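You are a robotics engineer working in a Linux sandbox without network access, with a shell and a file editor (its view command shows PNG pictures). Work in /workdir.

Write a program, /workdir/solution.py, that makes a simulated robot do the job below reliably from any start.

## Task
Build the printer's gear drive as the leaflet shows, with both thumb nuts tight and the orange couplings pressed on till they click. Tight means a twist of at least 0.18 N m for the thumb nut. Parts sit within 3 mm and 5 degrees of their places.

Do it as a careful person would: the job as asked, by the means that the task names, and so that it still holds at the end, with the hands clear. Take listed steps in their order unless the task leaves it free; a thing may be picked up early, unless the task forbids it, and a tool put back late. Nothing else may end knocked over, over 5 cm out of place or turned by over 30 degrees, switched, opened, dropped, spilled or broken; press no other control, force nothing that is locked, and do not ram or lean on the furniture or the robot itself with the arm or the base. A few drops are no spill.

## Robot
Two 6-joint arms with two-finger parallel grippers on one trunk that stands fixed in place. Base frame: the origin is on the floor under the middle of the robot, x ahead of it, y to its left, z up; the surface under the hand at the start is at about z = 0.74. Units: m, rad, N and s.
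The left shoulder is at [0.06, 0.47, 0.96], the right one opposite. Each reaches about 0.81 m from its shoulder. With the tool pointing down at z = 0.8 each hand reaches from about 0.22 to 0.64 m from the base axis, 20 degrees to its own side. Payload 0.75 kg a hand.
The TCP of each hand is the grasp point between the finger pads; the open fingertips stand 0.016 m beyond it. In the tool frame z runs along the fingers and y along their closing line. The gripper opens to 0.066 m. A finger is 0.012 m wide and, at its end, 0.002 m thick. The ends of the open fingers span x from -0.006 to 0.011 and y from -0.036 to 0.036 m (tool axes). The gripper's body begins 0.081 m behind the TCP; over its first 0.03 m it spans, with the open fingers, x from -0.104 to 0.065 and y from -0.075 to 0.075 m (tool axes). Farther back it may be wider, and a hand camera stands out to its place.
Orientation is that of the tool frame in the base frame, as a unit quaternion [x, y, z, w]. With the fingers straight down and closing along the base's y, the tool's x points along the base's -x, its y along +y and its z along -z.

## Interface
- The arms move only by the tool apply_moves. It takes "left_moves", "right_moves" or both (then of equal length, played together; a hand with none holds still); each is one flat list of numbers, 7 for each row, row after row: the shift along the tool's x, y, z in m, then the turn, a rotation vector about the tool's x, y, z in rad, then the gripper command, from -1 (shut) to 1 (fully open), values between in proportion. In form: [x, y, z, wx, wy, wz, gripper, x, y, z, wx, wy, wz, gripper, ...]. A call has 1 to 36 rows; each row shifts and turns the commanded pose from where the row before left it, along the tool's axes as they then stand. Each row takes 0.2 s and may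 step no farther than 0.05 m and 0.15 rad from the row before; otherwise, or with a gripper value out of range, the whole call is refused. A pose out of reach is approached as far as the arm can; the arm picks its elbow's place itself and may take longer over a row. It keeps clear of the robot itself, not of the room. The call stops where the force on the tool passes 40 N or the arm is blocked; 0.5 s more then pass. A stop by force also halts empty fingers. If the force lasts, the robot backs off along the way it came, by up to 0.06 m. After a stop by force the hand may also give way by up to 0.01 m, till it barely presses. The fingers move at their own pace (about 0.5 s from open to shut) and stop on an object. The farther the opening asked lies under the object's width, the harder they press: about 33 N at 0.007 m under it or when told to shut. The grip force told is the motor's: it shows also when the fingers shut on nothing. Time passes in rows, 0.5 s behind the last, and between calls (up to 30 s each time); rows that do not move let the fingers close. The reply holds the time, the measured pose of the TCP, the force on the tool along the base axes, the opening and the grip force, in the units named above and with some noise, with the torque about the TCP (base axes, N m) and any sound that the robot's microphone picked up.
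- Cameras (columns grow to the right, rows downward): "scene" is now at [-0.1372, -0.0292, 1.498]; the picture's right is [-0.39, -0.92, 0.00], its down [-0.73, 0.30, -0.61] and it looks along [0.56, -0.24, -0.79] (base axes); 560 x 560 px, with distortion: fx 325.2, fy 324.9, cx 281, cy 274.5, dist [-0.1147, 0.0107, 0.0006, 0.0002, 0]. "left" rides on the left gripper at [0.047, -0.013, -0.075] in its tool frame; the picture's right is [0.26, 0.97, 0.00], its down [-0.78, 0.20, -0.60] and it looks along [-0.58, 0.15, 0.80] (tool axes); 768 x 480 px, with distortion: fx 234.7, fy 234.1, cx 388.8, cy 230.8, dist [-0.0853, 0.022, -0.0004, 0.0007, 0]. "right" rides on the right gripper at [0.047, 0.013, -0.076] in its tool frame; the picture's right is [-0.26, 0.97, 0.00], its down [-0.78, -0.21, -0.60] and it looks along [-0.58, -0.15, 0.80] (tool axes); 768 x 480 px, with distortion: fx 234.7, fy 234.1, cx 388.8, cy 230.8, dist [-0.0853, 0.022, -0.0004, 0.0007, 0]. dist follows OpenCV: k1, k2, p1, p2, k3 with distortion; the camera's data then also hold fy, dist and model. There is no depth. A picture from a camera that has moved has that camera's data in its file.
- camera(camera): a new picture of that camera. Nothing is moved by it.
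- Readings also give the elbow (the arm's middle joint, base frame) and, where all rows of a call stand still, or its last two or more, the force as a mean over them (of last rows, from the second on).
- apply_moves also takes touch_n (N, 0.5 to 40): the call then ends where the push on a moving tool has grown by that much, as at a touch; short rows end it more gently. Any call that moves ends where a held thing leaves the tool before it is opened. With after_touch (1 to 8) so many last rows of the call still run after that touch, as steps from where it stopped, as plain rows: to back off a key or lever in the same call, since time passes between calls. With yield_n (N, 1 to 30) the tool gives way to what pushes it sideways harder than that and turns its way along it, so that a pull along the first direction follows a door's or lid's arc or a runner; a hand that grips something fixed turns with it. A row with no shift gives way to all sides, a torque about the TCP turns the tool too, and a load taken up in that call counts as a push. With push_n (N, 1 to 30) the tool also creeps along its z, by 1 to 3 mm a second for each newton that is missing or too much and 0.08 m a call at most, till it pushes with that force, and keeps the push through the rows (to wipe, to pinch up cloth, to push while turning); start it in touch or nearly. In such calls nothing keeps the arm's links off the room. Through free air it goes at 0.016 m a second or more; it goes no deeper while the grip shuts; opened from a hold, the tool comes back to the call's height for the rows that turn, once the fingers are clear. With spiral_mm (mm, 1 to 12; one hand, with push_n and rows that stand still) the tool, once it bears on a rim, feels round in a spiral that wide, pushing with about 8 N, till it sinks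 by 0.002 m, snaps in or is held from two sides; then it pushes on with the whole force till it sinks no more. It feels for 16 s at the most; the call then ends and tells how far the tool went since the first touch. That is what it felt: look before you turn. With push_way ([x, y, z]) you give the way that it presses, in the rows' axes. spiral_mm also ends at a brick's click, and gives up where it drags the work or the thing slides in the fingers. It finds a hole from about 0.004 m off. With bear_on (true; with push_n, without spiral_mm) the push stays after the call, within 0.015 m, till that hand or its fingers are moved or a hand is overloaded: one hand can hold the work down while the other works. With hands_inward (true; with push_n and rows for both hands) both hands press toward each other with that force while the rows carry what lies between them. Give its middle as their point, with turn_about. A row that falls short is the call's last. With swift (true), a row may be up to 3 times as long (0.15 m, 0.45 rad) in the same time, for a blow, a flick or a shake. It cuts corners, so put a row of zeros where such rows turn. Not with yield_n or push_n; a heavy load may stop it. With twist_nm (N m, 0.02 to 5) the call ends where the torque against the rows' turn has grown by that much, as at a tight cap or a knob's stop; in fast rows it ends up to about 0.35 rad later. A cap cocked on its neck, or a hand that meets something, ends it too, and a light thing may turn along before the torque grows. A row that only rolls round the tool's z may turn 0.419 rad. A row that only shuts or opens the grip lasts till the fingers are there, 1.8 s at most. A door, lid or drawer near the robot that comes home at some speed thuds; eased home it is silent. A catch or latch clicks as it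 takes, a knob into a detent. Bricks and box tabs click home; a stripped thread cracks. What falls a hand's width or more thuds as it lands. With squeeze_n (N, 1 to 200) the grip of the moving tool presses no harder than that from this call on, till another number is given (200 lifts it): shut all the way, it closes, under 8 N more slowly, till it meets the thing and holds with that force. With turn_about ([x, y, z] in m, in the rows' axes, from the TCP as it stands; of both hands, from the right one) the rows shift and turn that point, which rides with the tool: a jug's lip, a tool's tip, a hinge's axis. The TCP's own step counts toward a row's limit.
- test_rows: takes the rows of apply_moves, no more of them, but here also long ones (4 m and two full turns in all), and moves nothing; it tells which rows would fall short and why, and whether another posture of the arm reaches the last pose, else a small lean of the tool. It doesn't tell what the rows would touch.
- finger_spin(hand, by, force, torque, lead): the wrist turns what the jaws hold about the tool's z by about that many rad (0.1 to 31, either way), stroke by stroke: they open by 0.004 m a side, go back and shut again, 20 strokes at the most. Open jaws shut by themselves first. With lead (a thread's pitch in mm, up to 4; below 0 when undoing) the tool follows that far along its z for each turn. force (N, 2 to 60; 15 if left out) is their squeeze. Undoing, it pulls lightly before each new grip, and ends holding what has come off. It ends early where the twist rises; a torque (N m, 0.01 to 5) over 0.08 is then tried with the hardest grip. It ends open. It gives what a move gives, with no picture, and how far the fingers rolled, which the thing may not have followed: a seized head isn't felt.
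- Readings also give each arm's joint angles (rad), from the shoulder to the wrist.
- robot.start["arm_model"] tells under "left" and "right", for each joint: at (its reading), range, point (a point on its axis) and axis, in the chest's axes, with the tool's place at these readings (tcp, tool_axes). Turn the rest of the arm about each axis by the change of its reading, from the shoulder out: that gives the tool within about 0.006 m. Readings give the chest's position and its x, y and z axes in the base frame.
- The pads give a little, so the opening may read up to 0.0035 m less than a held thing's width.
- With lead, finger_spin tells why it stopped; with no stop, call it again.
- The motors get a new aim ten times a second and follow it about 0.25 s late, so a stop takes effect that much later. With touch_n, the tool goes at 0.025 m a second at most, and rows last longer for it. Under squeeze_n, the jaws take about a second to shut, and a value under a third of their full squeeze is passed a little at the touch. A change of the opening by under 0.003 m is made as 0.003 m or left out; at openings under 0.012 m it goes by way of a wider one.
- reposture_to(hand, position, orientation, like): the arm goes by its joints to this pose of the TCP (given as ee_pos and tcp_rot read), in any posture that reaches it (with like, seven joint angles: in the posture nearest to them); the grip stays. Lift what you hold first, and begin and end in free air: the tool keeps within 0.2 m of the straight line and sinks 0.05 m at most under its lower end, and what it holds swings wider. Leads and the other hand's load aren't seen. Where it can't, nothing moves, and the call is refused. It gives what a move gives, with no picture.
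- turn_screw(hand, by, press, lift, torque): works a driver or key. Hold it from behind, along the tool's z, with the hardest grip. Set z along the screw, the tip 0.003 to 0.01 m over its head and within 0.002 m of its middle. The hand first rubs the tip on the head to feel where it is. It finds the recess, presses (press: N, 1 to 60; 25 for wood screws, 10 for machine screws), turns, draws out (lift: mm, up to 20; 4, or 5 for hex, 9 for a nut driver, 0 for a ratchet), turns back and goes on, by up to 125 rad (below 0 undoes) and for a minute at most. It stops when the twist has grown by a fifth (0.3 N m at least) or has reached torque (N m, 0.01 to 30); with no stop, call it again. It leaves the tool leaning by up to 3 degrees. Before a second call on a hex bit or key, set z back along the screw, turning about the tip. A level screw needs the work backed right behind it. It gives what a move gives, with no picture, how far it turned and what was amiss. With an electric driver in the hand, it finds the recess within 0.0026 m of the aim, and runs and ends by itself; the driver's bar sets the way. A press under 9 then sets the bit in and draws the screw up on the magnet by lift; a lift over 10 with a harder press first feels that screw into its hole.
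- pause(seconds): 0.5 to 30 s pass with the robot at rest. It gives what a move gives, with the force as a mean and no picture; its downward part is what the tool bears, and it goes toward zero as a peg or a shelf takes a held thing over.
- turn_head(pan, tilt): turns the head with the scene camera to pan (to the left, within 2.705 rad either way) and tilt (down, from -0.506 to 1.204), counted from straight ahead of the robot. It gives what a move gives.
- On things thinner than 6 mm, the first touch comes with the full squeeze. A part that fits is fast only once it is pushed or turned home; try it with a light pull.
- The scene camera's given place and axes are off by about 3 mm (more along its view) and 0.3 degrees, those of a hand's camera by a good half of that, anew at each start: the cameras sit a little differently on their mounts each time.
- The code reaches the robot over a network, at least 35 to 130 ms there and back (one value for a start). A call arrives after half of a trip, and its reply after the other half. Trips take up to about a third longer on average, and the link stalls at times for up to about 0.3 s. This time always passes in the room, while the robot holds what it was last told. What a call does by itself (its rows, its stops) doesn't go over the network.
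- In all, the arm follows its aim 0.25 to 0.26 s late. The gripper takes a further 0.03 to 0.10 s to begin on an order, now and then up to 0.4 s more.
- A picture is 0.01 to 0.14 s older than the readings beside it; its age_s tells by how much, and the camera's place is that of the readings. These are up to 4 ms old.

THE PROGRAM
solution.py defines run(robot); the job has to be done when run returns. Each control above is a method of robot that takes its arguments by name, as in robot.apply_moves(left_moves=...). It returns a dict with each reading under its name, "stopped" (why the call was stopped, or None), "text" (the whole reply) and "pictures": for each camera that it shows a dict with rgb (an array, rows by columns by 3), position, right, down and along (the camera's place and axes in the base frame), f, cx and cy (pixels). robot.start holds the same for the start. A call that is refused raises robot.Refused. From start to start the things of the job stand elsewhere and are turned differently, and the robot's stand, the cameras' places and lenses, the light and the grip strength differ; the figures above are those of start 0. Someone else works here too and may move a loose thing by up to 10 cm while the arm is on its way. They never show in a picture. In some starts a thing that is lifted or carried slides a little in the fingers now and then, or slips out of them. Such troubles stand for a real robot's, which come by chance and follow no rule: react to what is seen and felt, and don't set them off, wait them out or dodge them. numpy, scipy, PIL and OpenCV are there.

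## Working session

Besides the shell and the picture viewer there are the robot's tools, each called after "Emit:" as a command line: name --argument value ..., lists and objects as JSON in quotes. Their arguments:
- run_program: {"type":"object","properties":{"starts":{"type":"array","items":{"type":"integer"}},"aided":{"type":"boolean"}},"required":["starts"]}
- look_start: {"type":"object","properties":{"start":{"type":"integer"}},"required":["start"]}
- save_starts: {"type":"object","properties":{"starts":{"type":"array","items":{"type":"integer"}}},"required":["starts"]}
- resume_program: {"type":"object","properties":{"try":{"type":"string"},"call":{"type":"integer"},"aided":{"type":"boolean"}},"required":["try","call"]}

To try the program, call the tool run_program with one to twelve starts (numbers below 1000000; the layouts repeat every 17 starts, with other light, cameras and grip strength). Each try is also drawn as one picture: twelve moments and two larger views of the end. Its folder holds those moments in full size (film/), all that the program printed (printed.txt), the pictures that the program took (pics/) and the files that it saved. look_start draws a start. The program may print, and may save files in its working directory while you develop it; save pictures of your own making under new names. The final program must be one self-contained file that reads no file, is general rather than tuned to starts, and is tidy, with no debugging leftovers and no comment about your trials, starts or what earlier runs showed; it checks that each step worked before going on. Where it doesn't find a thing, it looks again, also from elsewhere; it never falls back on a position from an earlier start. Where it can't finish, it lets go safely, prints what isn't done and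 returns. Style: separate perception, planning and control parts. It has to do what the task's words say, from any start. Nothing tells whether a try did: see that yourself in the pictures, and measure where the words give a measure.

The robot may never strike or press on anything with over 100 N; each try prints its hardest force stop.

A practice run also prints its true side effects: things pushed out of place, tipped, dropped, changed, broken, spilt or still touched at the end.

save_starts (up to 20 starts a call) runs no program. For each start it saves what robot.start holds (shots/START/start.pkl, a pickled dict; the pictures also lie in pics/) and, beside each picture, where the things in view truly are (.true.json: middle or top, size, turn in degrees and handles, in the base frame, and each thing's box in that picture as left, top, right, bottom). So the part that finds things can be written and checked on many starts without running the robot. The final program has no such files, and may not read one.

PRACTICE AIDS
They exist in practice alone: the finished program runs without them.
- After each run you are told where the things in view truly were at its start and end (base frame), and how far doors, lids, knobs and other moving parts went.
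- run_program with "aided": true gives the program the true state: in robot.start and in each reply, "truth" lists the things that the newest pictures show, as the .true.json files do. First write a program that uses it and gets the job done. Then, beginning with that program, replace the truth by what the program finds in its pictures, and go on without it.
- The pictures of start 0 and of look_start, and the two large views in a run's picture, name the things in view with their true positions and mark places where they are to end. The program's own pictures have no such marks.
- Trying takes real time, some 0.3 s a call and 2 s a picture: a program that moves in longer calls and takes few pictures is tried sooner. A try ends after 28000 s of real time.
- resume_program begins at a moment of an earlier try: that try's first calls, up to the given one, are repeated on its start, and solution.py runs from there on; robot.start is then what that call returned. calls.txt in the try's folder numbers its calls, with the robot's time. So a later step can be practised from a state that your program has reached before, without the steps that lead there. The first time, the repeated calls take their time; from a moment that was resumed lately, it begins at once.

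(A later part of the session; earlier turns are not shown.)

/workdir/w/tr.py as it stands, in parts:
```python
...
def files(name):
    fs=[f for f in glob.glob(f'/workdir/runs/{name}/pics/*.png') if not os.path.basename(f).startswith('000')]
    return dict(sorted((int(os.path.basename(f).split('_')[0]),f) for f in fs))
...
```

Emit:
run_program --starts '[30013,30014,30015,30016,30017,30018,30019,30020,30021,30022,30023,30024]'

```text
start 30013: the program ran to its end; ended at 1091 s after 837 calls; force stops 0; side effects: none; picture: runs/039_start30013/film.png
truly, at the start (base frame, m): drive plate middle [0.494, -0.223, 0.778], turned -100.0 degrees; white double gear middle [0.554, 0.116, 0.753], turned 89.0 degrees; black drum gear middle [0.634, -0.44, 0.749], turned -3.0 degrees; yellow idler gear middle [0.526, 0.187, 0.749], turned -47.0 degrees; tall blue gear middle [0.547, -0.47, 0.753], turned 124.0 degrees; red double gear middle [0.592, -0.587, 0.753], turned -46.0 degrees; green fuser gear middle [0.417, 0.03, 0.749], turned 152.0 degrees; yellow idler gear middle [0.56, -0.403, 0.749], turned -88.0 degrees; gear cover middle [0.328, -0.148, 0.745], turned -93.0 degrees; brass spacer middle [0.493, -0.033, 0.755], turned 151.0 degrees; brass spacer middle [0.43, -0.425, 0.755], turned 64.0 degrees; thumb nut middle [0.311, 0.087, 0.747], turned -99.0 degrees; drive coupling middle [0.405, 0.1, 0.749], turned 11.0 degrees; thumb nut middle [0.468, -0.525, 0.747], turned -145.0 degrees; drive coupling middle [0.505, -0.622, 0.749], turned 0.0 degrees
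truly, at the end (base frame, m): drive plate middle [0.468, -0.242, 0.778], turned -104.0 degrees; white double gear middle [0.485, -0.174, 0.789], turned 28.0 degrees; black drum gear middle [0.465, -0.203, 0.794], turned 18.0 degrees; green fuser gear middle [0.44, -0.307, 0.794], turned 123.0 degrees; gear cover middle [0.468, -0.242, 0.809], turned -104.0 degrees; brass spacer middle [0.428, -0.349, 0.789], turned 135.0 degrees; brass spacer middle [0.509, -0.136, 0.789], turned 99.0 degrees; thumb nut middle [0.427, -0.349, 0.813], turned 159.0 degrees; drive coupling middle [0.44, -0.307, 0.816], turned -73.0 degrees; thumb nut middle [0.508, -0.136, 0.813], turned -175.0 degrees; drive coupling middle [0.465, -0.203, 0.816], turned 5.0 degrees; gear chart middle [0.768, -0.576, 0.816], turned -101.0 degrees
coupling of the green gear: the orange coupling has slid in the fingers

start 30014: the program ran to its end; ended at 1088 s after 822 calls; force stops 0; side effects: none; picture: runs/039_start30014/film.png
truly, at the start (base frame, m): drive plate middle [0.415, -0.101, 0.778], turned -87.0 degrees; white double gear middle [0.314, 0.209, 0.753], turned 132.0 degrees; black drum gear middle [0.275, -0.465, 0.749], turned 0.0 degrees; yellow idler gear middle [0.514, 0.045, 0.749], turned 37.0 degrees; tall blue gear middle [0.508, -0.093, 0.753], turned 157.0 degrees; red double gear middle [0.26, -0.331, 0.753], turned 3.0 degrees; green fuser gear middle [0.411, 0.118, 0.749], turned 75.0 degrees; yellow idler gear middle [0.432, -0.343, 0.749], turned -157.0 degrees; gear cover middle [0.244, -0.146, 0.745], turned -83.0 degrees; brass spacer middle [0.326, 0.044, 0.755], turned 119.0 degrees; brass spacer middle [0.313, -0.393, 0.755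], turned -162.0 degrees; drive coupling middle [0.329, 0.306, 0.749], turned 107.0 degrees; thumb nut middle [0.376, -0.296, 0.747], turned 180.0 degrees; drive coupling middle [0.41, -0.448, 0.749], turned 93.0 degrees; leaflet middle [0.679, -0.084, 0.873], turned -89.0 degrees
truly, at the end (base frame, m): drive plate middle [0.367, -0.133, 0.778], turned -91.0 degrees; white double gear middle [0.368, -0.062, 0.789], turned -138.0 degrees; black drum gear middle [0.355, -0.095, 0.794], turned 47.0 degrees; yellow idler gear middle [0.386, -0.22, 0.794], turned -88.0 degrees; red double gear middle [0.381, -0.18, 0.789], turned 16.0 degrees; green fuser gear middle [0.355, -0.201, 0.794], turned 108.0 degrees; gear cover middle [0.367, -0.133, 0.809], turned -91.0 degrees; brass spacer middle [0.353, -0.245, 0.789], turned -142.0 degrees; thumb nut middle [0.352, -0.246, 0.813], turned -110.0 degrees; drive coupling middle [0.355, -0.202, 0.816], turned 94.0 degrees; thumb nut middle [0.381, -0.02, 0.813], turned -117.0 degrees; drive coupling middle [0.355, -0.095, 0.815], turned 87.0 degrees; gear chart middle [0.662, -0.496, 0.816], turned -97.0 degrees

start 30015: the program ran to its end; ended at 1060 s after 868 calls; force stops 0; side effects: none; picture: runs/039_start30015/film.png
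truly, at the start (base frame, m): drive plate middle [0.557, -0.222, 0.778], turned -101.0 degrees; white double gear middle [0.481, 0.014, 0.753], turned 159.0 degrees; black drum gear middle [0.453, -0.443, 0.749], turned -44.0 degrees; yellow idler gear middle [0.333, 0.128, 0.749], turned 70.0 degrees; tall blue gear middle [0.314, -0.562, 0.753], turned 71.0 degrees; red double gear middle [0.575, -0.49, 0.753], turned 88.0 degrees; green fuser gear middle [0.337, -0.031, 0.749], turned 132.0 degrees; yellow idler gear middle [0.597, -0.585, 0.749], turned 142.0 degrees; gear cover middle [0.375, -0.222, 0.745], turned 96.0 degrees; brass spacer middle [0.508, -0.054, 0.755], turned 166.0 degrees; brass spacer middle [0.387, -0.555, 0.755], turned -71.0 degrees; thumb nut middle [0.425, 0.085, 0.747], turned 86.0 degrees; drive coupling middle [0.543, -0.009, 0.749], turned 176.0 degrees; thumb nut middle [0.322, -0.393, 0.747], turned -138.0 degrees; drive coupling middle [0.287, -0.48, 0.749], turned -146.0 degrees
truly, at the end (base frame, m): drive plate middle [0.518, -0.329, 0.778], turned -98.0 degrees; white double gear middle [0.527, -0.26, 0.789], turned 144.0 degrees; black drum gear middle [0.511, -0.291, 0.794], turned -5.0 degrees; green fuser gear middle [0.498, -0.396, 0.794], turned 75.0 degrees; gear cover middle [0.517, -0.33, 0.809], turned -98.0 degrees; brass spacer middle [0.49, -0.439, 0.789], turned 126.0 degrees; brass spacer middle [0.545, -0.219, 0.789], turned -42.0 degrees; thumb nut middle [0.49, -0.439, 0.813], turned -14.0 degrees; drive coupling middle [0.498, -0.396, 0.815], turned 124.0 degrees; thumb nut middle [0.545, -0.219, 0.813], turned 174.0 degrees; drive coupling middle [0.511, -0.29, 0.815], turned -150.0 degrees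; gear chart middle [0.756, -0.571, 0.816], turned -102.0 degrees
blue gear: the blue gear is not where it was seen

start 30016: the program ran to its end; ended at 1007 s after 858 calls; force stops 0; side effects: none; picture: runs/039_start30016/film.png
truly, at the start (base frame, m): drive plate middle [0.5, -0.18, 0.778], turned -90.0 degrees; white double gear middle [0.32, 0.101, 0.753], turned -41.0 degrees; black drum gear middle [0.405, -0.616, 0.749], turned 59.0 degrees; yellow idler gear middle [0.452, -0.01, 0.749], turned 164.0 degrees; tall blue gear middle [0.394, -0.356, 0.753], turned 81.0 degrees; red double gear middle [0.499, -0.43, 0.753], turned -44.0 degrees; green fuser gear middle [0.604, -0.23, 0.749], turned -50.0 degrees; yellow idler gear middle [0.518, -0.348, 0.749], turned 77.0 degrees; gear cover middle [0.325, -0.112, 0.745], turned -77.0 degrees; brass spacer middle [0.477, 0.097, 0.755], turned -179.0 degrees; brass spacer middle [0.603, -0.363, 0.755], turned 20.0 degrees; thumb nut middle [0.474, 0.045, 0.747], turned -96.0 degrees; drive coupling middle [0.632, -0.075, 0.749], turned -59.0 degrees; thumb nut middle [0.528, -0.511, 0.747], turned 126.0 degrees; drive coupling middle [0.299, -0.41, 0.749], turned 85.0 degrees
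truly, at the end (base frame, m): drive plate middle [0.47, -0.257, 0.778], turned -90.0 degrees; white double gear middle [0.471, -0.187, 0.789], turned -67.0 degrees; black drum gear middle [0.458, -0.22, 0.794], turned 130.0 degrees; green fuser gear middle [0.459, -0.326, 0.794], turned -72.0 degrees; gear cover middle [0.47, -0.258, 0.809], turned -90.0 degrees; thumb nut middle [0.457, -0.37, 0.813], turned 162.0 degrees; drive coupling middle [0.459, -0.327, 0.816], turned -116.0 degrees; thumb nut middle [0.484, -0.145, 0.813], turned 104.0 degrees; drive coupling middle [0.458, -0.22, 0.816], turned 68.0 degrees; gear chart middle [0.714, -0.588, 0.816], turned -105.0 degrees

start 30017: the program ran to its end; ended at 1182 s after 933 calls; force stops 0; side effects: none; picture: runs/039_start30017/film.png
truly, at the start (base frame, m): drive plate middle [0.496, -0.106, 0.778], turned -92.0 degrees; white double gear middle [0.61, 0.16, 0.753], turned 120.0 degrees; black drum gear middle [0.544, -0.352, 0.749], turned -138.0 degrees; yellow idler gear middle [0.348, 0.218, 0.749], turned -104.0 degrees; tall blue gear middle [0.622, -0.305, 0.753], turned 8.0 degrees; red double gear middle [0.456, -0.289, 0.753], turned 103.0 degrees; green fuser gear middle [0.362, 0.114, 0.749], turned -15.0 degrees; yellow idler gear middle [0.444, -0.454, 0.749], turned 77.0 degrees; gear cover middle [0.34, -0.119, 0.745], turned -82.0 degrees; brass spacer middle [0.494, 0.07, 0.755], turned -50.0 degrees; brass spacer middle [0.428, -0.352, 0.755], turned -54.0 degrees; thumb nut middle [0.596, 0.037, 0.747], turned -158.0 degrees; drive coupling middle [0.434, 0.122, 0.749], turned 10.0 degrees; thumb nut middle [0.412, -0.553, 0.747], turned 169.0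 degrees; drive coupling middle [0.337, -0.37, 0.749], turned -157.0 degrees; leaflet middle [0.77, -0.153, 0.873], turned -86.0 degrees
truly, at the end (base frame, m): drive plate middle [0.47, -0.234, 0.778], turned -93.0 degrees; white double gear middle [0.473, -0.163, 0.789], turned 81.0 degrees; black drum gear middle [0.46, -0.196, 0.794], turned -107.0 degrees; green fuser gear middle [0.455, -0.302, 0.794], turned -89.0 degrees; gear cover middle [0.47, -0.233, 0.809], turned -93.0 degrees; brass spacer middle [0.451, -0.345, 0.789], turned -94.0 degrees; brass spacer middle [0.489, -0.121, 0.789], turned -14.0 degrees; thumb nut middle [0.451, -0.346, 0.813], turned 96.0 degrees; drive coupling middle [0.455, -0.302, 0.816], turned -66.0 degrees; thumb nut middle [0.489, -0.121, 0.813], turned 157.0 degrees; drive coupling middle [0.46, -0.196, 0.815], turned -179.0 degrees; gear chart middle [0.718, -0.588, 0.816], turned -117.0 degrees
spacer at the other end: the brass spacer has slid in the fingers

start 30018: the program ran to its end; ended at 903 s after 706 calls; force stops 0; side effects: none; picture: runs/039_start30018/film.png
truly, at the start (base frame, m): drive plate middle [0.499, -0.271, 0.778], turned 90.0 degrees; white double gear middle [0.299, 0.098, 0.753], turned -46.0 degrees; black drum gear middle [0.39, -0.59, 0.749], turned 161.0 degrees; yellow idler gear middle [0.411, 0.187, 0.749], turned -158.0 degrees; tall blue gear middle [0.38, -0.311, 0.753], turned -34.0 degrees; red double gear middle [0.276, -0.391, 0.753], turned 149.0 degrees; green fuser gear middle [0.377, -0.115, 0.749], turned 112.0 degrees; yellow idler gear middle [0.505, -0.479, 0.749], turned -144.0 degrees; gear cover middle [0.257, -0.197, 0.745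], turned -85.0 degrees; brass spacer middle [0.348, 0.194, 0.755], turned -17.0 degrees; brass spacer middle [0.323, -0.318, 0.755], turned 53.0 degrees; thumb nut middle [0.375, -0.251, 0.747], turned 124.0 degrees; drive coupling middle [0.364, 0.035, 0.749], turned 178.0 degrees; thumb nut middle [0.471, -0.535, 0.747], turned -164.0 degrees; drive coupling middle [0.475, -0.587, 0.749], turned -10.0 degrees; leaflet middle [0.727, -0.2, 0.873], turned -88.0 degrees
truly, at the end (base frame, m): drive plate middle [0.495, -0.275, 0.778], turned 89.0 degrees; white double gear middle [0.495, -0.345, 0.789], turned -58.0 degrees; yellow idler gear middle [0.475, -0.187, 0.794], turned 113.0 degrees; tall blue gear middle [0.494, -0.264, 0.789], turned -33.0 degrees; red double gear middle [0.481, -0.227, 0.789], turned 150.0 degrees; green fuser gear middle [0.507, -0.206, 0.794], turned 73.0 degrees; yellow idler gear middle [0.478, -0.287, 0.794], turned -93.0 degrees; gear cover middle [0.496, -0.275, 0.809], turned 89.0 degrees; brass spacer middle [0.481, -0.388, 0.789], turned 35.0 degrees; thumb nut middle [0.509, -0.162, 0.813], turned 66.0 degrees; drive coupling middle [0.507, -0.312, 0.816], turned 117.0 degrees; thumb nut middle [0.481, -0.388, 0.813], turned -152.0 degrees; drive coupling middle [0.507, -0.206, 0.815], turned 7.0 degrees; leaflet middle [0.727, -0.2, 0.873], turned -88.0 degrees; gear chart middle [0.754, -0.616, 0.816], turned -102.0 degrees

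start 30019: the program ran to its end; ended at 1006 s after 805 calls; force stops 0; side effects: none; picture: runs/039_start30019/film.png
truly, at the start (base frame, m): drive plate middle [0.502, -0.209, 0.778], turned -95.0 degrees; white double gear middle [0.498, 0.17, 0.753], turned 35.0 degrees; black drum gear middle [0.461, -0.483, 0.749], turned -109.0 degrees; yellow idler gear middle [0.567, 0.035, 0.749], turned -171.0 degrees; tall blue gear middle [0.546, -0.43, 0.753], turned 108.0 degrees; red double gear middle [0.473, -0.394, 0.753], turned 145.0 degrees; green fuser gear middle [0.316, 0.133, 0.749], turned -174.0 degrees; yellow idler gear middle [0.607, -0.46, 0.749], turned -158.0 degrees; gear cover middle [0.364, -0.209, 0.745], turned 83.0 degrees; brass spacer middle [0.496, 0.013, 0.755], turned -36.0 degrees; brass spacer middle [0.62, -0.167, 0.755], turned -83.0 degrees; thumb nut middle [0.405, 0.094, 0.747], turned -38.0 degrees; drive coupling middle [0.273, 0.059, 0.749], turned -70.0 degrees; thumb nut middle [0.584, -0.376, 0.747], turned 21.0 degrees; drive coupling middle [0.409, -0.569, 0.749], turned -55.0 degrees
truly, at the end (base frame, m): drive plate middle [0.479, -0.255, 0.778], turned -94.0 degrees; white double gear middle [0.484, -0.185, 0.789], turned -12.0 degrees; black drum gear middle [0.469, -0.217, 0.794], turned -64.0 degrees; green fuser gear middle [0.462, -0.323, 0.794], turned 124.0 degrees; gear cover middle [0.478, -0.255, 0.809], turned -94.0 degrees; brass spacer middle [0.5, -0.144, 0.789], turned -48.0 degrees; thumb nut middle [0.457, -0.367, 0.813], turned -137.0 degrees; drive coupling middle [0.462, -0.323, 0.816], turned -144.0 degrees; thumb nut middle [0.5, -0.144, 0.813], turned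 -21.0 degrees; drive coupling middle [0.469, -0.217, 0.816], turned -44.0 degrees

start 30020: the program ran to its end; ended at 1118 s after 902 calls; force stops 0; side effects: none; picture: runs/039_start30020/film.png
truly, at the start (base frame, m): drive plate middle [0.5, -0.13, 0.778], turned -90.0 degrees; white double gear middle [0.371, 0.082, 0.753], turned 176.0 degrees; black drum gear middle [0.379, -0.41, 0.749], turned 40.0 degrees; yellow idler gear middle [0.489, 0.192, 0.749], turned -142.0 degrees; tall blue gear middle [0.302, -0.339, 0.753], turned 143.0 degrees; red double gear middle [0.323, -0.543, 0.753], turned 163.0 degrees; green fuser gear middle [0.609, -0.081, 0.749], turned 68.0 degrees; yellow idler gear middle [0.442, -0.294, 0.749], turned -7.0 degrees; gear cover middle [0.341, -0.135, 0.745], turned -80.0 degrees; brass spacer middle [0.364, 0.298, 0.755], turned -12.0 degrees; brass spacer middle [0.58, -0.419, 0.755], turned 50.0 degrees; thumb nut middle [0.553, 0.082, 0.747], turned 32.0 degrees; drive coupling middle [0.403, 0.165, 0.749], turned 102.0 degrees; thumb nut middle [0.556, -0.503, 0.747], turned -70.0 degrees; drive coupling middle [0.533, -0.306, 0.749], turned 78.0 degrees
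truly, at the end (base frame, m): drive plate middle [0.473, -0.231, 0.778], turned -95.0 degrees; white double gear middle [0.478, -0.161, 0.789], turned 143.0 degrees; black drum gear middle [0.464, -0.192, 0.794], turned 72.0 degrees; tall blue gear middle [0.473, -0.242, 0.789], turned 168.0 degrees; red double gear middle [0.483, -0.279, 0.789], turned -165.0 degrees; green fuser gear middle [0.456, -0.299, 0.794], turned 29.0 degrees; gear cover middle [0.472, -0.231, 0.809], turned -95.0 degrees; brass spacer middle [0.45, -0.342, 0.789], turned 35.0 degrees; brass spacer middle [0.495, -0.12, 0.789], turned 59.0 degrees; thumb nut middle [0.45, -0.342, 0.813], turned -68.0 degrees; drive coupling middle [0.456, -0.299, 0.816], turned 20.0 degrees; thumb nut middle [0.495, -0.119, 0.813], turned -93.0 degrees; drive coupling middle [0.463, -0.193, 0.815], turned 6.0 degrees; gear chart middle [0.731, -0.537, 0.816], turned -87.0 degrees
white gear: the white gear is not where it was seen

start 30021: the program ran to its end; ended at 1075 s after 865 calls; force stops 0; side effects: none; picture: runs/039_start30021/film.png
truly, at the start (base frame, m): drive plate middle [0.522, -0.229, 0.778], turned -61.0 degrees; white double gear middle [0.438, 0.142, 0.753], turned -145.0 degrees; black drum gear middle [0.604, -0.485, 0.749], turned 81.0 degrees; yellow idler gear middle [0.467, -0.005, 0.749], turned -146.0 degrees; tall blue gear middle [0.526, -0.573, 0.753], turned -50.0 degrees; red double gear middle [0.525, -0.454, 0.753], turned -10.0 degrees; green fuser gear middle [0.544, -0.009, 0.749], turned 28.0 degrees; yellow idler gear middle [0.437, -0.606, 0.749], turned -143.0 degrees; gear cover middle [0.328, -0.172, 0.745], turned -80.0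 degrees; brass spacer middle [0.535, 0.045, 0.755], turned 2.0 degrees; brass spacer middle [0.528, -0.394, 0.755], turned -143.0 degrees; thumb nut middle [0.403, 0.03, 0.747], turned 100.0 degrees; drive coupling middle [0.291, 0.217, 0.749], turned 67.0 degrees; thumb nut middle [0.424, -0.471, 0.747], turned 102.0 degrees; drive coupling middle [0.331, -0.36, 0.749], turned -98.0 degrees
truly, at the end (base frame, m): drive plate middle [0.516, -0.229, 0.778], turned -60.0 degrees; white double gear middle [0.48, -0.168, 0.789], turned -156.0 degrees; black drum gear middle [0.486, -0.203, 0.794], turned 92.0 degrees; green fuser gear middle [0.541, -0.294, 0.794], turned 0.0 degrees; gear cover middle [0.516, -0.229, 0.809], turned -60.0 degrees; brass spacer middle [0.47, -0.125, 0.789], turned -166.0 degrees; thumb nut middle [0.561, -0.333, 0.813], turned 48.0 degrees; drive coupling middle [0.541, -0.294, 0.815], turned 102.0 degrees; thumb nut middle [0.47, -0.125, 0.813], turned 107.0 degrees; drive coupling middle [0.486, -0.203, 0.816], turned -90.0 degrees; gear chart middle [0.764, -0.565, 0.816], turned -107.0 degrees
outer yellow gear: the yellow gear has slid in the fingers

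start 30022: the program ran to its end; ended at 1159 s after 951 calls; force stops 0; side effects: none; picture: runs/039_start30022/film.png
truly, at the start (base frame, m): drive plate middle [0.464, -0.285, 0.778], turned -78.0 degrees; white double gear middle [0.297, 0.155, 0.753], turned -144.0 degrees; black drum gear middle [0.294, -0.563, 0.749], turned 157.0 degrees; yellow idler gear middle [0.449, 0.1, 0.749], turned 86.0 degrees; tall blue gear middle [0.392, -0.651, 0.753], turned 91.0 degrees; red double gear middle [0.586, -0.49, 0.753], turned 102.0 degrees; green fuser gear middle [0.501, -0.059, 0.749], turned -156.0 degrees; yellow idler gear middle [0.462, -0.459, 0.749], turned 85.0 degrees; gear cover middle [0.325, -0.264, 0.745], turned -87.0 degrees; brass spacer middle [0.49, 0.092, 0.755], turned 125.0 degrees; brass spacer middle [0.329, -0.068, 0.755], turned 129.0 degrees; thumb nut middle [0.339, 0.086, 0.747], turned -6.0 degrees; drive coupling middle [0.416, -0.111, 0.749], turned 46.0 degrees; thumb nut middle [0.244, -0.285, 0.747], turned 0.0 degrees; drive coupling middle [0.269, -0.625, 0.749], turned -152.0 degrees; leaflet middle [0.735, -0.213, 0.873], turned -91.0 degrees
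truly, at the end (base frame, m): drive plate middle [0.463, -0.28, 0.778], turned -77.0 degrees; white double gear middle [0.447, -0.212, 0.789], turned -42.0 degrees; black drum gear middle [0.443, -0.246, 0.794], turned -119.0 degrees; yellow idler gear middle [0.503, -0.361, 0.794], turned 40.0 degrees; red double gear middle [0.488, -0.323, 0.789], turned 138.0 degrees; green fuser gear middle [0.468, -0.35, 0.794], turned 173.0 degrees; yellow idler gear middle [0.478, -0.264, 0.794], turned -151.0 degrees; gear cover middle [0.463, -0.281, 0.809], turned -77.0 degrees; brass spacer middle [0.451, -0.167, 0.789], turned 111.0 degrees; thumb nut middle [0.476, -0.393, 0.813], turned -92.0 degrees; drive coupling middle [0.443, -0.247, 0.816], turned -27.0 degrees; thumb nut middle [0.451, -0.167, 0.813], turned -178.0 degrees; drive coupling middle [0.468, -0.35, 0.816], turned -102.0 degrees; gear chart middle [0.746, -0.611, 0.816], turned -97.0 degrees; leaflet middle [0.735, -0.213, 0.873], turned -91.0 degrees
spacer at the pinion's end: the brass spacer has slid in the fingers
right thumb nut: the thumb nut is not where it was seen

start 30023: the program ran to its end; ended at 1115 s after 900 calls; force stops 0; side effects: none; picture: runs/039_start30023/film.png
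truly, at the start (base frame, m): drive plate middle [0.533, -0.224, 0.778], turned -98.0 degrees; white double gear middle [0.42, 0.209, 0.753], turned 122.0 degrees; black drum gear middle [0.382, -0.663, 0.749], turned -95.0 degrees; yellow idler gear middle [0.511, 0.008, 0.749], turned -135.0 degrees; tall blue gear middle [0.383, -0.543, 0.753], turned 52.0 degrees; red double gear middle [0.561, -0.509, 0.753], turned -56.0 degrees; green fuser gear middle [0.304, 0.1, 0.749], turned 116.0 degrees; yellow idler gear middle [0.569, -0.412, 0.749], turned -71.0 degrees; gear cover middle [0.399, -0.227, 0.745], turned -83.0 degrees; brass spacer middle [0.46, -0.023, 0.755], turned -30.0 degrees; brass spacer middle [0.523, -0.569, 0.755], turned 36.0 degrees; thumb nut middle [0.315, -0.113, 0.747], turned -171.0 degrees; drive coupling middle [0.537, -0.056, 0.749], turned 117.0 degrees; thumb nut middle [0.292, -0.51, 0.747], turned -22.0 degrees; drive coupling middle [0.344, -0.485, 0.749], turned -129.0 degrees; leaflet middle [0.778, -0.222, 0.873], turned -98.0 degrees
truly, at the end (base frame, m): drive plate middle [0.52, -0.327, 0.778], turned -99.0 degrees; white double gear middle [0.53, -0.257, 0.789], turned 74.0 degrees; black drum gear middle [0.513, -0.288, 0.794], turned -21.0 degrees; green fuser gear middle [0.498, -0.393, 0.794], turned 67.0 degrees; gear cover middle [0.52, -0.327, 0.809], turned -99.0 degrees; brass spacer middle [0.489, -0.436, 0.789], turned -70.0 degrees; thumb nut middle [0.49, -0.436, 0.813], turned 105.0 degrees; drive coupling middle [0.498, -0.393, 0.816], turned 68.0 degrees; thumb nut middle [0.55, -0.217, 0.813], turned -42.0 degrees; drive coupling middle [0.513, -0.288, 0.816], turned -130.0 degrees; gear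 chart middle [0.72, -0.629, 0.816], turned -88.0 degrees
black gear: the black gear has slid in the fingers
black gear: the right arm stopped in row 9 (right hand): the held thing left the tool; the commanded pose is now the measured one

start 30024: the program ran to its end; ended at 1164 s after 938 calls; force stops 0; side effects: none; picture: runs/039_start30024/film.png
truly, at the start (base frame, m): drive plate middle [0.504, -0.17, 0.778], turned 76.0 degrees; white double gear middle [0.503, 0.038, 0.753], turned 4.0 degrees; black drum gear middle [0.492, -0.401, 0.749], turned -3.0 degrees; yellow idler gear middle [0.484, 0.146, 0.749], turned 104.0 degrees; tall blue gear middle [0.279, -0.16, 0.753], turned 130.0 degrees; red double gear middle [0.606, -0.37, 0.753], turned -100.0 degrees; green fuser gear middle [0.348, 0.021, 0.749], turned -155.0 degrees; yellow idler gear middle [0.466, -0.483, 0.749], turned 59.0 degrees; gear cover middle [0.367, -0.171, 0.745], turned -95.0 degrees; brass spacer middle [0.432, 0.105, 0.755], turned -48.0 degrees; brass spacer middle [0.415, -0.405, 0.755], turned -71.0 degrees; thumb nut middle [0.665, 0.093, 0.747], turned 150.0 degrees; drive coupling middle [0.412, 0.011, 0.749], turned -171.0 degrees; thumb nut middle [0.413, -0.508, 0.747], turned -85.0 degrees; drive coupling middle [0.339, -0.351, 0.749], turned 26.0 degrees
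truly, at the end (base frame, m): drive plate middle [0.478, -0.283, 0.778], turned 78.0 degrees; white double gear middle [0.464, -0.352, 0.789], turned -27.0 degrees; yellow idler gear middle [0.476, -0.193, 0.794], turned 16.0 degrees; tall blue gear middle [0.479, -0.273, 0.789], turned 97.0 degrees; red double gear middle [0.474, -0.234, 0.789], turned -67.0 degrees; yellow idler gear middle [0.459, -0.292, 0.794], turned 104.0 degrees; gear cover middle [0.479, -0.283, 0.809], turned 78.0 degrees; brass spacer middle [0.514, -0.176, 0.789], turned -69.0 degrees; thumb nut middle [0.442, -0.391, 0.813], turned 26.0 degrees; drive coupling middle [0.503, -0.218, 0.815], turned 124.0 degrees; thumb nut middle [0.514, -0.175, 0.813], turned -113.0 degrees; drive coupling middle [0.483, -0.322, 0.816], turned -8.0 degrees
spacer at the pinion's end: the brass spacer has slid in the fingers
spacer at the other end: the spacer at the other end does not go down its pin
```

```bash
cd /workdir && cat w/tr.py | head -60; ls runs/039_start30023/pics | head -5; ls runs/039_start30023/pics | wc -l; sed -n 1,6p runs/039_start30023/calls.txt; grep -n "finger_spin" runs/039_start30023/calls.txt; cmp solution.py runs/039_start30023/solution.py && echo same
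```

```text
import sys,glob,os,cv2,numpy as np
def files(name):
    fs=[f for f in glob.glob(f'/workdir/runs/{name}/pics/*.png') if not os.path.basename(f).startswith('000')]
    return dict(sorted((int(os.path.basename(f).split('_')[0]),f) for f in fs))
def surveys(F):
    cs=list(F); side=['left' in F[c].split('/')[-1] for c in cs]; out=[]
    for i in range(20,len(cs)-13):
        if all(side[i:i+5]) and not any(side[i+5:i+14]): out.append(cs[i-4:i+1])
    return out
if __name__=='__main__':
    for n in sys.argv[1:]: print(n,surveys(files(n)))
000_left.json
000_left.png
000_right.json
000_right.png
000_scene.json
286
1 1.8 s apply_moves
2 3.8 s apply_moves
3 3.9 s camera
4 6.0 s apply_moves
5 6.0 s camera
6 9.1 s apply_moves
same
```

```bash
cd /workdir && sed -n 1930,2383p solution.py
```

```text
                       opening=grip.opening)
            layout.cover = self.locate_cover(arm.look(), layout.cover, [0.01, 0.01, 1e-5], [1e-4, 1e-4, 0.05], reaches)
        self.close_on(arm, grip.kind, grip.on(layout.cover))
        self.hold = Hold(arm, grip.kind, inverse(arm.pose) @ layout.cover, arm.pose)
        layout.cover = None
        if grip.kind is COVER:
            self.check_cover_hold(arm.look(), [0.003, 0.003, 0.001], [0.003, 0.003, 0.03])
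        self.draw_out(rectangle_outline(COVER_HALF, 4 * MM)[0])
        arm.move(raised(arm.pose, 30 * MM), step=0.015)

    def fetch_cover(self):
        """Takes the cover across its flanges into the right hand; if need be, after carrying it into the open."""
        for _ in range(3):
            if self.layout.cover is None:
                raise Trouble("the cover is not in sight")
            grip = fitting_grip(self.chains["right"], self.layout, self.layout.cover)
            if grip:
                return self.take_cover("right", grip)
            transfer = plan_cover_transfer(self.chains, self.layout)
            if transfer is None:
                break
            side, grip, goal = transfer
            self.take_cover(side, grip)
            self.put_down(grip.on(goal))
        raise Trouble("no hand gets at the cover")

    def check_cover_hold(self, view, shift=1.5 * MM, turn=(0.005, 0.02, 0.01)):
        """Sees how the cover lies in the fingers."""
        hold = self.hold
        tool = view.pose @ inverse(hold.arm.calibration.mount)
        hold.pose = inverse(tool) @ self.locate_cover(view, tool @ hold.pose, shift, turn, (6, 3, 2, 2))

    def free_hands(self):
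        """After trouble: puts down what is still held, and raises the hands."""
        hold = self.hold
        if hold:
            hold.arm.ease()
            if hold.arm.opening < hold.kind.grip_width - 6 * MM:
                self.hold = None
            elif hold.refuge is None:
                self.let_go(RELEASE_PLAY)
            else:
                self.put_down(hold.refuge)
                self.offered = None
        for arm in self.arms.values():
            if arm.pose[2, 3] < TRAVEL_Z - 0.01:
                arm.ease()
                arm.set_opening(max(arm.opening + RELEASE_PLAY, 0.02) if arm.grip == -1 else arm.opening)
                backed = arm.pose @ make_pose((0, 0, -40 * MM))
                arm.move(*(arm.chain.within_reach(pose) for pose in (backed, at_height(backed, TRAVEL_Z))))


class Assembly(Bench):
    """The leaflet's steps."""

    ATTEMPTS = 8
    # Where a part is aimed at its pin, try after try, in mm in the plate's frame.
    AIMS = ((0, 0), (0, 0), (0, 0.8), (0, -0.8), (0.8, 0), (-0.8, 0))
    # The wrist's strokes on a nut, in rad either side of its middle.
    STROKE_START, STROKE_END, MOST_STROKES = 2.9, 2.5, 20
    FAST_PACE, SLOW_PACE = 0.41, 0.17
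    HOLDING_DOWN, RUBBING = 8.0, 4.0
    # The twist is read with the wrist's friction in it, so this lies well over the 0.18 N m that are asked for.
    TIGHT_TWIST = 0.31

    def __init__(self, robot):
        super().__init__(robot)
        self.stiff, self.clicked = set(), set()

    # ---- bringing the plate within reach

    def place_plate(self):
        """Slides the plate, if need be, to where the right hand gets at all of it."""
        plan = plan_slide(self.chains, self.layout)
        if plan is None:
            raise Trouble("there is no room to slide the plate within reach")
        lane, in_way = plan
        if not lane:
            return
        for part in in_way:
            self.bring_near(part, lane)
        for _ in range(8):
            self.drag_plate(lane[-1])
            miss = pose_error(lane[-1], self.layout.plate)
            if np.linalg.norm(miss[:2]) < 10 * MM:
                break
        if not plate_in_reach(self.chains["right"], self.layout.plate, LEAST_SPARE_REACH):
            raise Trouble("the plate did not follow the hand")

    def regain_plate(self):
        """Slides the plate back if it has been pushed out of reach, as long as its handle is free."""
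        if (self.layout.filled and COUPLING_SEATS[0] not in self.layout.filled
                and not plate_in_reach(self.chains["right"], self.layout.plate, 0)):
            self.place_plate()

    def drag_plate(self, goal):
        """Slides the plate by one of its pins, a stretch of the way to the goal."""
        arm, layout = self.use("right"), self.layout
        drag = plan_drag(arm.chain, layout, goal)
        if drag is None:
            raise Trouble("the plate is out of reach")
        arm.travel(raised(drag.stance.on(HANDLE, transform(layout.plate, drag.foot)), 45 * MM), rest=2,
                   opening=HANDLE.grip_width + APPROACH_PLAY)
        pin = transform(self.locate_plate(arm.look()), drag.foot)
        self.close_on(arm, HANDLE, drag.stance.on(HANDLE, pin))
        start, count = arm.pose, int(np.ceil(np.linalg.norm(drag.shift) / (12 * MM)))
        for share in np.r_[1:count + 1, count] / count:
            arm.move(shifted(start, share * drag.shift), step=6 * MM)
        layout.plate = shifted(turn_about(pin, UP * drag.turn) @ layout.plate, (arm.pose - start)[:3, 3] * [1, 1, 0])
        arm.ease()
        arm.set_opening(HANDLE.grip_width + APPROACH_PLAY)
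        arm.move(raised(arm.pose, 70 * MM), rest=2)
        self.locate_plate(arm.look(), roughly_known=True)

    # ---- round parts onto their pins

    def stance_at(self, seat):
        stance = seat_stance(self.chains["right"], self.layout, seat)
        if stance is None:
            raise Trouble(f"the place of the {seat.name} is out of reach")
        return stance

    def engage(self, seat, depth, least):
        """Threads the held part onto its pin, by that depth or at least the least one.

        Gives the frame of the pin's top, and the hand's heading."""
        hold, arm = self.hold, self.hold.arm
        heading = self.stance_at(seat).heading
        self.offered = seat
        top = make_pose(np.r_[seat.place, seat.pin_top] * MM)
        arm.travel(raised(hold.tool_at(self.layout.plate @ top, heading), 24 * MM))
        for number, aim in enumerate(self.AIMS):
            arm.move(raised(hold.tool_at(self.layout.plate @ top, heading), 14 * MM), rest=2)
            view = arm.look()
            self.check_hold(view)
            pin = self.locate_plate(view) @ top
            if number == 0 and least < 3 * MM:
                self.feel_length(pin, heading)
            aimed = pin @ make_pose(np.r_[aim, 0] * MM)
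            arm.move(raised(hold.tool_at(aimed, heading), 8 * MM))
            reached = hold.lower(aimed, -depth)
            if reached < -least:
                return pin, heading
            arm.ease()
            arm.move(raised(arm.pose, 14 * MM + depth))
        raise Trouble(f"the {seat.name} did not find its pin")

    def feel_length(self, pin, heading):
        """Finds how far the held part stands out of the fingers, by touching the pin with the face beside its bore.

        A picture only tells on which line of sight it lies."""
        hold, arm = self.hold, self.hold.arm
        beside = shifted(pin, hand_axes(heading)[:, 1] * (BORE_RADIUS + hold.kind.stack[0][0]) / 2)
        arm.move(raised(hold.tool_at(beside, heading), 8 * MM))
        excess = hold.lower(beside, -7 * MM)
        if abs(excess) > 5 * MM:
            raise Trouble(f"the {hold.kind.name} did not touch its pin")
        sight = transform(hold.pose, UP * hold.kind.height / 2) - arm.calibration.mount[:3, 3]
        hold.pose = shifted(hold.pose, sight / sight[2] * excess)
        arm.ease()
        arm.move(raised(arm.pose, 12 * MM))

    def check_hold(self, view):
        hold = self.hold
        expected = inverse(hold.arm.calibration.mount) @ hold.pose
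        fit = fit_held(view, hold.kind, expected)
        slip = np.linalg.norm(fit.pose[:3, 3] - expected[:3, 3])
        if fit.support < 0.45 or slip > 0.8 * MM:
            raise Trouble(f"the {hold.kind.name} has slid in the fingers")

    def inspect(self, seat):
        """Looks at a seat from above. Gives the plate's pose as seen from there if a part is on the pin, else None."""
        arm, kind = self.use("right"), seat.kind
        grip = self.stance_at(seat).on(kind, (self.layout.plate @ seat.pose)[:3, 3])
        for height in (30 * MM, 60 * MM):
            arm.travel(raised(grip, kind.height - kind.tip_height * MM + height), rest=2,
                       opening=kind.grip_width + APPROACH_PLAY)
            view = arm.look()
            plate = self.locate_plate(view)
            filled = seat_is_filled(view, plate, seat)
            if filled is not None:
                return plate if filled else None
        raise Trouble(f"the place of the {seat.name} cannot be seen")

    def left_on(self, seat):
        """Like inspect, for a step that is begun anew: its part may have stayed on the pin."""
        missing = not any(part.kind is seat.kind for part in self.layout.parts)
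        return self.inspect(seat) if missing or seat is self.offered else None

    def confirm(self, seat):
        if self.inspect(seat) is None:
            raise Trouble(f"the {seat.name} is not on its pin")
        self.layout.filled.append(seat)

    def set_on_pin(self, seat):
        """A spacer or a gear: down its pin, turning it to and fro where its teeth meet others."""
        if self.left_on(seat) is not None:
            return self.confirm(seat)
        self.fetch(seat.kind)
        hold, arm = self.hold, self.hold.arm
        pin, heading = self.engage(seat, 8 * MM, 4.5 * MM)
        bottom = (seat.foot - seat.pin_top) * MM
        for level in np.linspace(-8 * MM, bottom + 0.5 * MM, int(-bottom / (7 * MM)) + 1)[1:]:
            arm.move(raised(hold.tool_at(pin, heading), level), step=3 * MM)
            for turn in (0.12, -0.12, 0.25, -0.25, 0.12, -0.12):
                if hold.offset_from(pin)[2] < level + 2.5 * MM:
                    break
                arm.move(raised(hold.tool_at(pin, heading + turn), hold.offset_from(pin)[2] - MM))
            if hold.offset_from(pin)[2] > level + 2.5 * MM:
                raise Trouble(f"the {seat.name} does not go down its pin")
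        self.let_go(RELEASE_PLAY)
        self.confirm(seat)

    # ---- the cover

    def put_on_cover(self):
        if not self.layout.covered:
            self.fetch_cover()
            self.lay_cover()
        for number in range(4):
            arm = self.use("right")
            grip = seated_grip(arm.chain, self.layout.plate)
            arm.travel(arm.chain.within_reach(raised(grip, 75 * MM)), rest=2, opening=FULL_OPENING)
            view = arm.look()
            seat = self.locate_plate(view) @ COVER_SEAT
            miss = to_twist(inverse(seat) @ self.locate_cover(view, seat, 2 * MM, 0.02, (6, 3, 2, 2)))
            lift = miss[2] + abs(miss[4]) * STUDS[1][0] * MM
            if lift < (1.5 * MM if number < 3 else 3 * MM):
                return
            self.close_on(arm, COVER, seated_grip(arm.chain, raised(seat @ inverse(COVER_SEAT), miss[2])))
            self.hold = Hold(arm, COVER, inverse(arm.pose) @ seat, None)
            self.rub_cover_home(seat)
        raise Trouble("the cover does not lie on its spacers")

    def rub_cover_home(self, seat):
        """Presses the cover down while urging it to all sides, lest it stays on the pins' shoulders. Then lets go."""
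        arm, middle = self.hold.arm, seat[:3, 3]
        arm.bear_down(middle, self.HOLDING_DOWN)
        for way in circle(8)[[2, 0, 1, 3]] @ seat[:3, :3].T:
            arm.push(middle, self.RUBBING * way, -self.RUBBING * way, 0 * way)
            if arm.force[2] < self.HOLDING_DOWN - 2:
                arm.bear_down(middle, self.HOLDING_DOWN)
        arm.ease()
        self.let_go(FULL_OPENING)

    def lay_cover(self):
        """Lowers the held cover over the pins, presses it down and lets go."""
        hold, arm = self.hold, self.hold.arm

        def over(plate, height, aside=0.0):
            return plate @ COVER_SEAT @ make_pose((0, aside, height)) @ inverse(hold.pose)

        camera_side = np.sign((inverse(hold.pose) @ arm.calibration.mount)[1, 3])
        for _ in range(3):
            arm.travel(over(self.layout.plate, 30 * MM, -camera_side * 50 * MM), rest=2)
            view = arm.look()
            self.check_cover_hold(view)
            plate = self.locate_plate(view)
            arm.move(over(plate, 24 * MM), step=0.02, rest=2)
            view = arm.look()
            self.check_cover_hold(view)
            seat = plate @ COVER_SEAT
            for height in np.array([19, 17, 16, 15]) * MM:
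                arm.move(over(plate, height))
                if height < 18 * MM and np.linalg.norm(hold.offset_from(seat)[:2]) < 0.6 * MM:
                    break
            if all(self.work_cover_down(seat, level * MM) for level in (6, 0)):
                break
            arm.move(raised(arm.pose, 30 * MM), step=0.01)
        else:
            raise Trouble("the cover did not find the pins")
        self.layout.covered, hold.refuge = True, None
        self.rub_cover_home(seat)

    def work_cover_down(self, seat, level):
        """Lowers the cover to that height over its seat, rubbing it about where it stands on a pin."""
        hold, arm = self.hold, self.hold.arm
        rubs = [(0, 0, 0), (0, 2, 0), (0, -2, 0), (2, 0, 0), (-2, 0, 0), (0, 0, 1), (0, 0, -1),
                (2, 2, 0), (-2, -2, 0), (2, -2, 0), (-2, 2, 0)]
        for number, (x, y, yaw) in enumerate(rubs):
            height = hold.offset_from(seat)[2] - 0.5 * MM if number else level
            arm.move(seat @ level_pose(x * MM, y * MM, height, yaw * DEG) @ inverse(hold.pose), step=3 * MM)
            if hold.offset_from(seat)[2] < level + 3 * MM:
                return True
        return False

    # ---- the thumb nuts

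    def screw_on_next(self):
        """The left nut comes first: the plate turns a little with the last twist, and that takes its left end away."""
        seats = [seat for seat in NUT_SEATS if seat not in self.layout.filled]
        self.screw_on(max(seats, key=lambda seat: (self.layout.plate @ seat.pose)[1, 3]))

    def screw_on(self, seat):
        """Starts a nut on its stud, and runs it down with strokes of the wrist till it is tight."""
        arm, plate = self.use("right"), self.left_on(seat)
        if plate is None:
            self.fetch(NUT)
            stud, _ = self.engage(seat, 5 * MM, 1.5 * MM)
            self.hold.refuge = None
            rest = raised(stud, (seat.foot - seat.pin_top) * MM)
            to_go = self.hold.offset_from(rest)[2]
        else:
            rest, to_go = plate @ seat.pose, 2 * MM
            self.close_on(arm, NUT, self.stance_at(seat).on(NUT, rest[:3, 3] + UP * to_go))
            self.hold = Hold(arm, NUT, inverse(arm.pose) @ raised(rest, to_go), None)
            arm.ease()
        for stroke in range(self.MOST_STROKES):
            begin, pace = arm.joints[5], self.FAST_PACE if to_go > 2.5 * MM else self.SLOW_PACE
            resisted = arm.roll(self.STROKE_END - begin, pace, THREAD_PITCH, twist_nm=0.1)
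            to_go = max(to_go - (arm.joints[5] - begin) / (2 * np.pi) * THREAD_PITCH, 0)
            if resisted or stroke == 0:
                arm.ease()
            self.wind_back()
            if resisted:
                rest = raised(self.locate_nut(raised(rest, to_go)), -to_go)
                self.regrip_nut(raised(rest, to_go), PAD_MIDDLE_X)
                if self.nip_nut():
                    break
                self.wind_back()
            self.regrip_nut(raised(rest, to_go), NUT.grip_x)
        else:
            raise Trouble(f"the {seat.name} did not become tight")
        if to_go > 3 * MM:
            raise Trouble(f"the {seat.name} did not run down its thread")
        self.let_go(APPROACH_PLAY)
        self.confirm(seat)

    def wind_back(self):
        arm = self.hold.arm
        arm.set_opening(NUT.grip_width + APPROACH_PLAY)
        arm.roll(-self.STROKE_START - arm.joints[5])
        arm.note_sag()

    def locate_nut(self, guess):
        """The frame of the nut between the open fingers. The light plate wanders while the nut is run down."""
        view = self.hold.arm.look()
        fit = fit_bush(view, inverse(view.pose) @ guess)
        if fit.support < 0.5:
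            raise Trouble("the nut is not on its stud")
        return view.pose @ fit.pose

    def regrip_nut(self, nut, grip_x):
        """Shuts the fingers on the nut that stands at that frame, with its axis at that x of the tool, in mm."""
        arm = self.hold.arm
        held = np.array([grip_x * MM, 0, FINGERTIP_Z + (NUT.tip_height + 1) * MM])
        for share in ((1, 1, 0.7), (1, 1, 0)):
            miss = nut[:3, 3] - transform(arm.pose, held)
            if np.abs(miss * share).max() > MM:
                arm.nudge(miss * share)
        arm.set_opening(0)
        self.hold.pose = inverse(arm.pose) @ nut
        if abs(arm.opening + PAD_GIVE - NUT.grip_width) > 4 * MM:
            raise Trouble("the nut came off its stud")

    def nip_nut(self):
        """Turns on in small steps while the twist lasts, holding the light plate down. Tells if the nut is tight."""
        arm, twists, tight = self.hold.arm, [], False
        while not tight and len(twists) < 16 and (len(twists) < 5 or max(twists[-2:]) > 0.15):
            arm.roll(0.035)
            twists.append(arm.twist)
            tight = sum(twists[-4:]) / 4 > self.TIGHT_TWIST
            if arm.opening + PAD_GIVE < NUT.grip_width - 2.5 * MM:
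                break
            if twists[-1] > 0.15 and arm.force[2] < self.HOLDING_DOWN:
                arm.push(arm.pose[:3, 3], -4 * UP)
        arm.ease()
        return tight

    # ---- the couplings

    def press_on(self, seat):
        """Presses a coupling onto its shaft till it clicks. One too stiff for the grip is pressed from above."""
        if seat not in self.clicked and self.left_on(seat) is None:
            self.fetch(COUPLING)
            shaft, _ = self.engage(seat, 5 * MM, 1.3 * MM)
            self.press_till_click(seat, shaft[:3, 3], 26)
            if seat not in self.clicked and seat not in self.stiff:
                self.stiff.add(seat)
                raise Trouble(f"the {seat.name} did not click")
            self.let_go(RELEASE_PLAY)
        if seat not in self.clicked:
            self.press_from_above(seat)
        self.confirm(seat)

    def press_from_above(self, seat):
        arm, plate = self.use("right"), self.inspect(seat)
        if plate is None:
            raise Trouble(f"the {seat.name} is not on its shaft")
        top = raised(plate @ seat.pose, COUPLING.height)
        arm.move(raised(self.stance_at(seat).on(COUPLING, top[:3, 3]), 12 * MM), opening=0, rest=3)
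        arm.lower(np.array([COUPLING.grip_x * MM, 0, FINGERTIP_Z]), top, 0)
        self.press_till_click(seat, top[:3, 3], 34)
        arm.move(raised(arm.pose, 20 * MM))
        if seat not in self.clicked:
            raise Trouble(f"the {seat.name} did not click")

    def press_till_click(self, seat, point, most_force):
        arm = self.arms["right"]
        before = arm.clicks
        try:
            for _ in range(14):
                arm.push(point, -3.5 * UP)
                if arm.clicks > before or arm.force[2] > most_force:
                    break
            arm.ease()
        finally:
            if arm.clicks > before:
                self.clicked.add(seat)
                if self.hold:
                    self.hold.refuge = None

    # ---- the whole

    def attempt(self, name, step, *arguments):
        """Runs a step. After trouble it frees the hands, looks the table over again and begins the step anew."""
        self.just_mapped = False
        for number in range(self.ATTEMPTS):
            try:
                if number or self.layout is None:
                    self.free_hands()
                    self.survey(max(number - 1, 0))
                    self.regain_plate()
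                return step(*arguments)
            except (Trouble, ValueError) as trouble:  # a ValueError comes from a fit that had nothing to go by
                print(f"{name}: {trouble}")
        raise Trouble(f"{name} failed {self.ATTEMPTS} times")

    def withdraw(self):
        """Lets go of everything and takes both hands clear of the work."""
        for action in [self.free_hands] + [arm.park for arm in self.arms.values()]:
            try:
                action()
            except Trouble as trouble:
                print(f"clearing the hands: {trouble}")

    def steps(self):
        return ([("bringing the plate within reach", self.place_plate)]
                + [(seat.name, self.set_on_pin, seat) for seat in PINNED_SEATS]
                + [("cover", self.put_on_cover)]
                + [("left thumb nut", self.screw_on_next), ("right thumb nut", self.screw_on_next)]
                + [(seat.name, self.press_on, seat) for seat in COUPLING_SEATS])


def run(robot):
    assembly = Assembly(robot)
    steps = assembly.steps()
    try:
        while steps:
            assembly.attempt(*steps[0])
            del steps[0]
    except Exception as trouble:  # whatever it is, the hands have to let go
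        print(f"Stopped: {trouble}. Not done: {'; '.join(step[0] for step in steps)}.")
    assembly.withdraw()
```

```bash
cd /workdir && cat > w/precover.py <<'EOF'
import sys,cv2,numpy as np
sys.path.insert(0,'/workdir/w')
from tr import files
run=sys.argv[1]; starts=range(int(sys.argv[2]),int(sys.argv[3])+1)
tiles=[]
for s in starts:
    F=files(f'{run}_start{s}'); best=None
    for c,f in F.items():
        if 'right' not in f.split('/')[-1]: continue
        im=cv2.imread(f); h=cv2.cvtColor(im,cv2.COLOR_BGR2HSV).astype(int)
        sat=(h[...,1]>130)&(h[...,2]>50)
        red=sat&((h[...,0]<6)|(h[...,0]>172)); blue=sat&(h[...,0]>103)&(h[...,0]<125); yel=sat&(h[...,0]>19)&(h[...,0]<32)&(h[...,2]>110)
        if red.sum()>250 and blue.sum()>250 and yel.sum()>600:
            pr=np.median(np.argwhere(red),0); pb=np.median(np.argwhere(blue),0)
            if np.linalg.norm(pr-pb)<130: best=(c,im,(pr+pb)/2)
    c,im,p=best
    y=int(np.clip(p[0]-110,0,480-220)); x=int(np.clip(p[1]-230,0,768-460))
    t=im[y:y+220,x:x+460].copy(); cv2.putText(t,f'{s} call {c}',(4,16),0,0.55,(255,255,255),2); tiles.append(t)
cv2.imwrite('/workdir/w/precover.png',np.vstack([np.hstack(tiles[i:i+3]) for i in range(0,12,3)]))
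EOF
python3 w/precover.py 039 30013 30024
```

```text
(no output)
```

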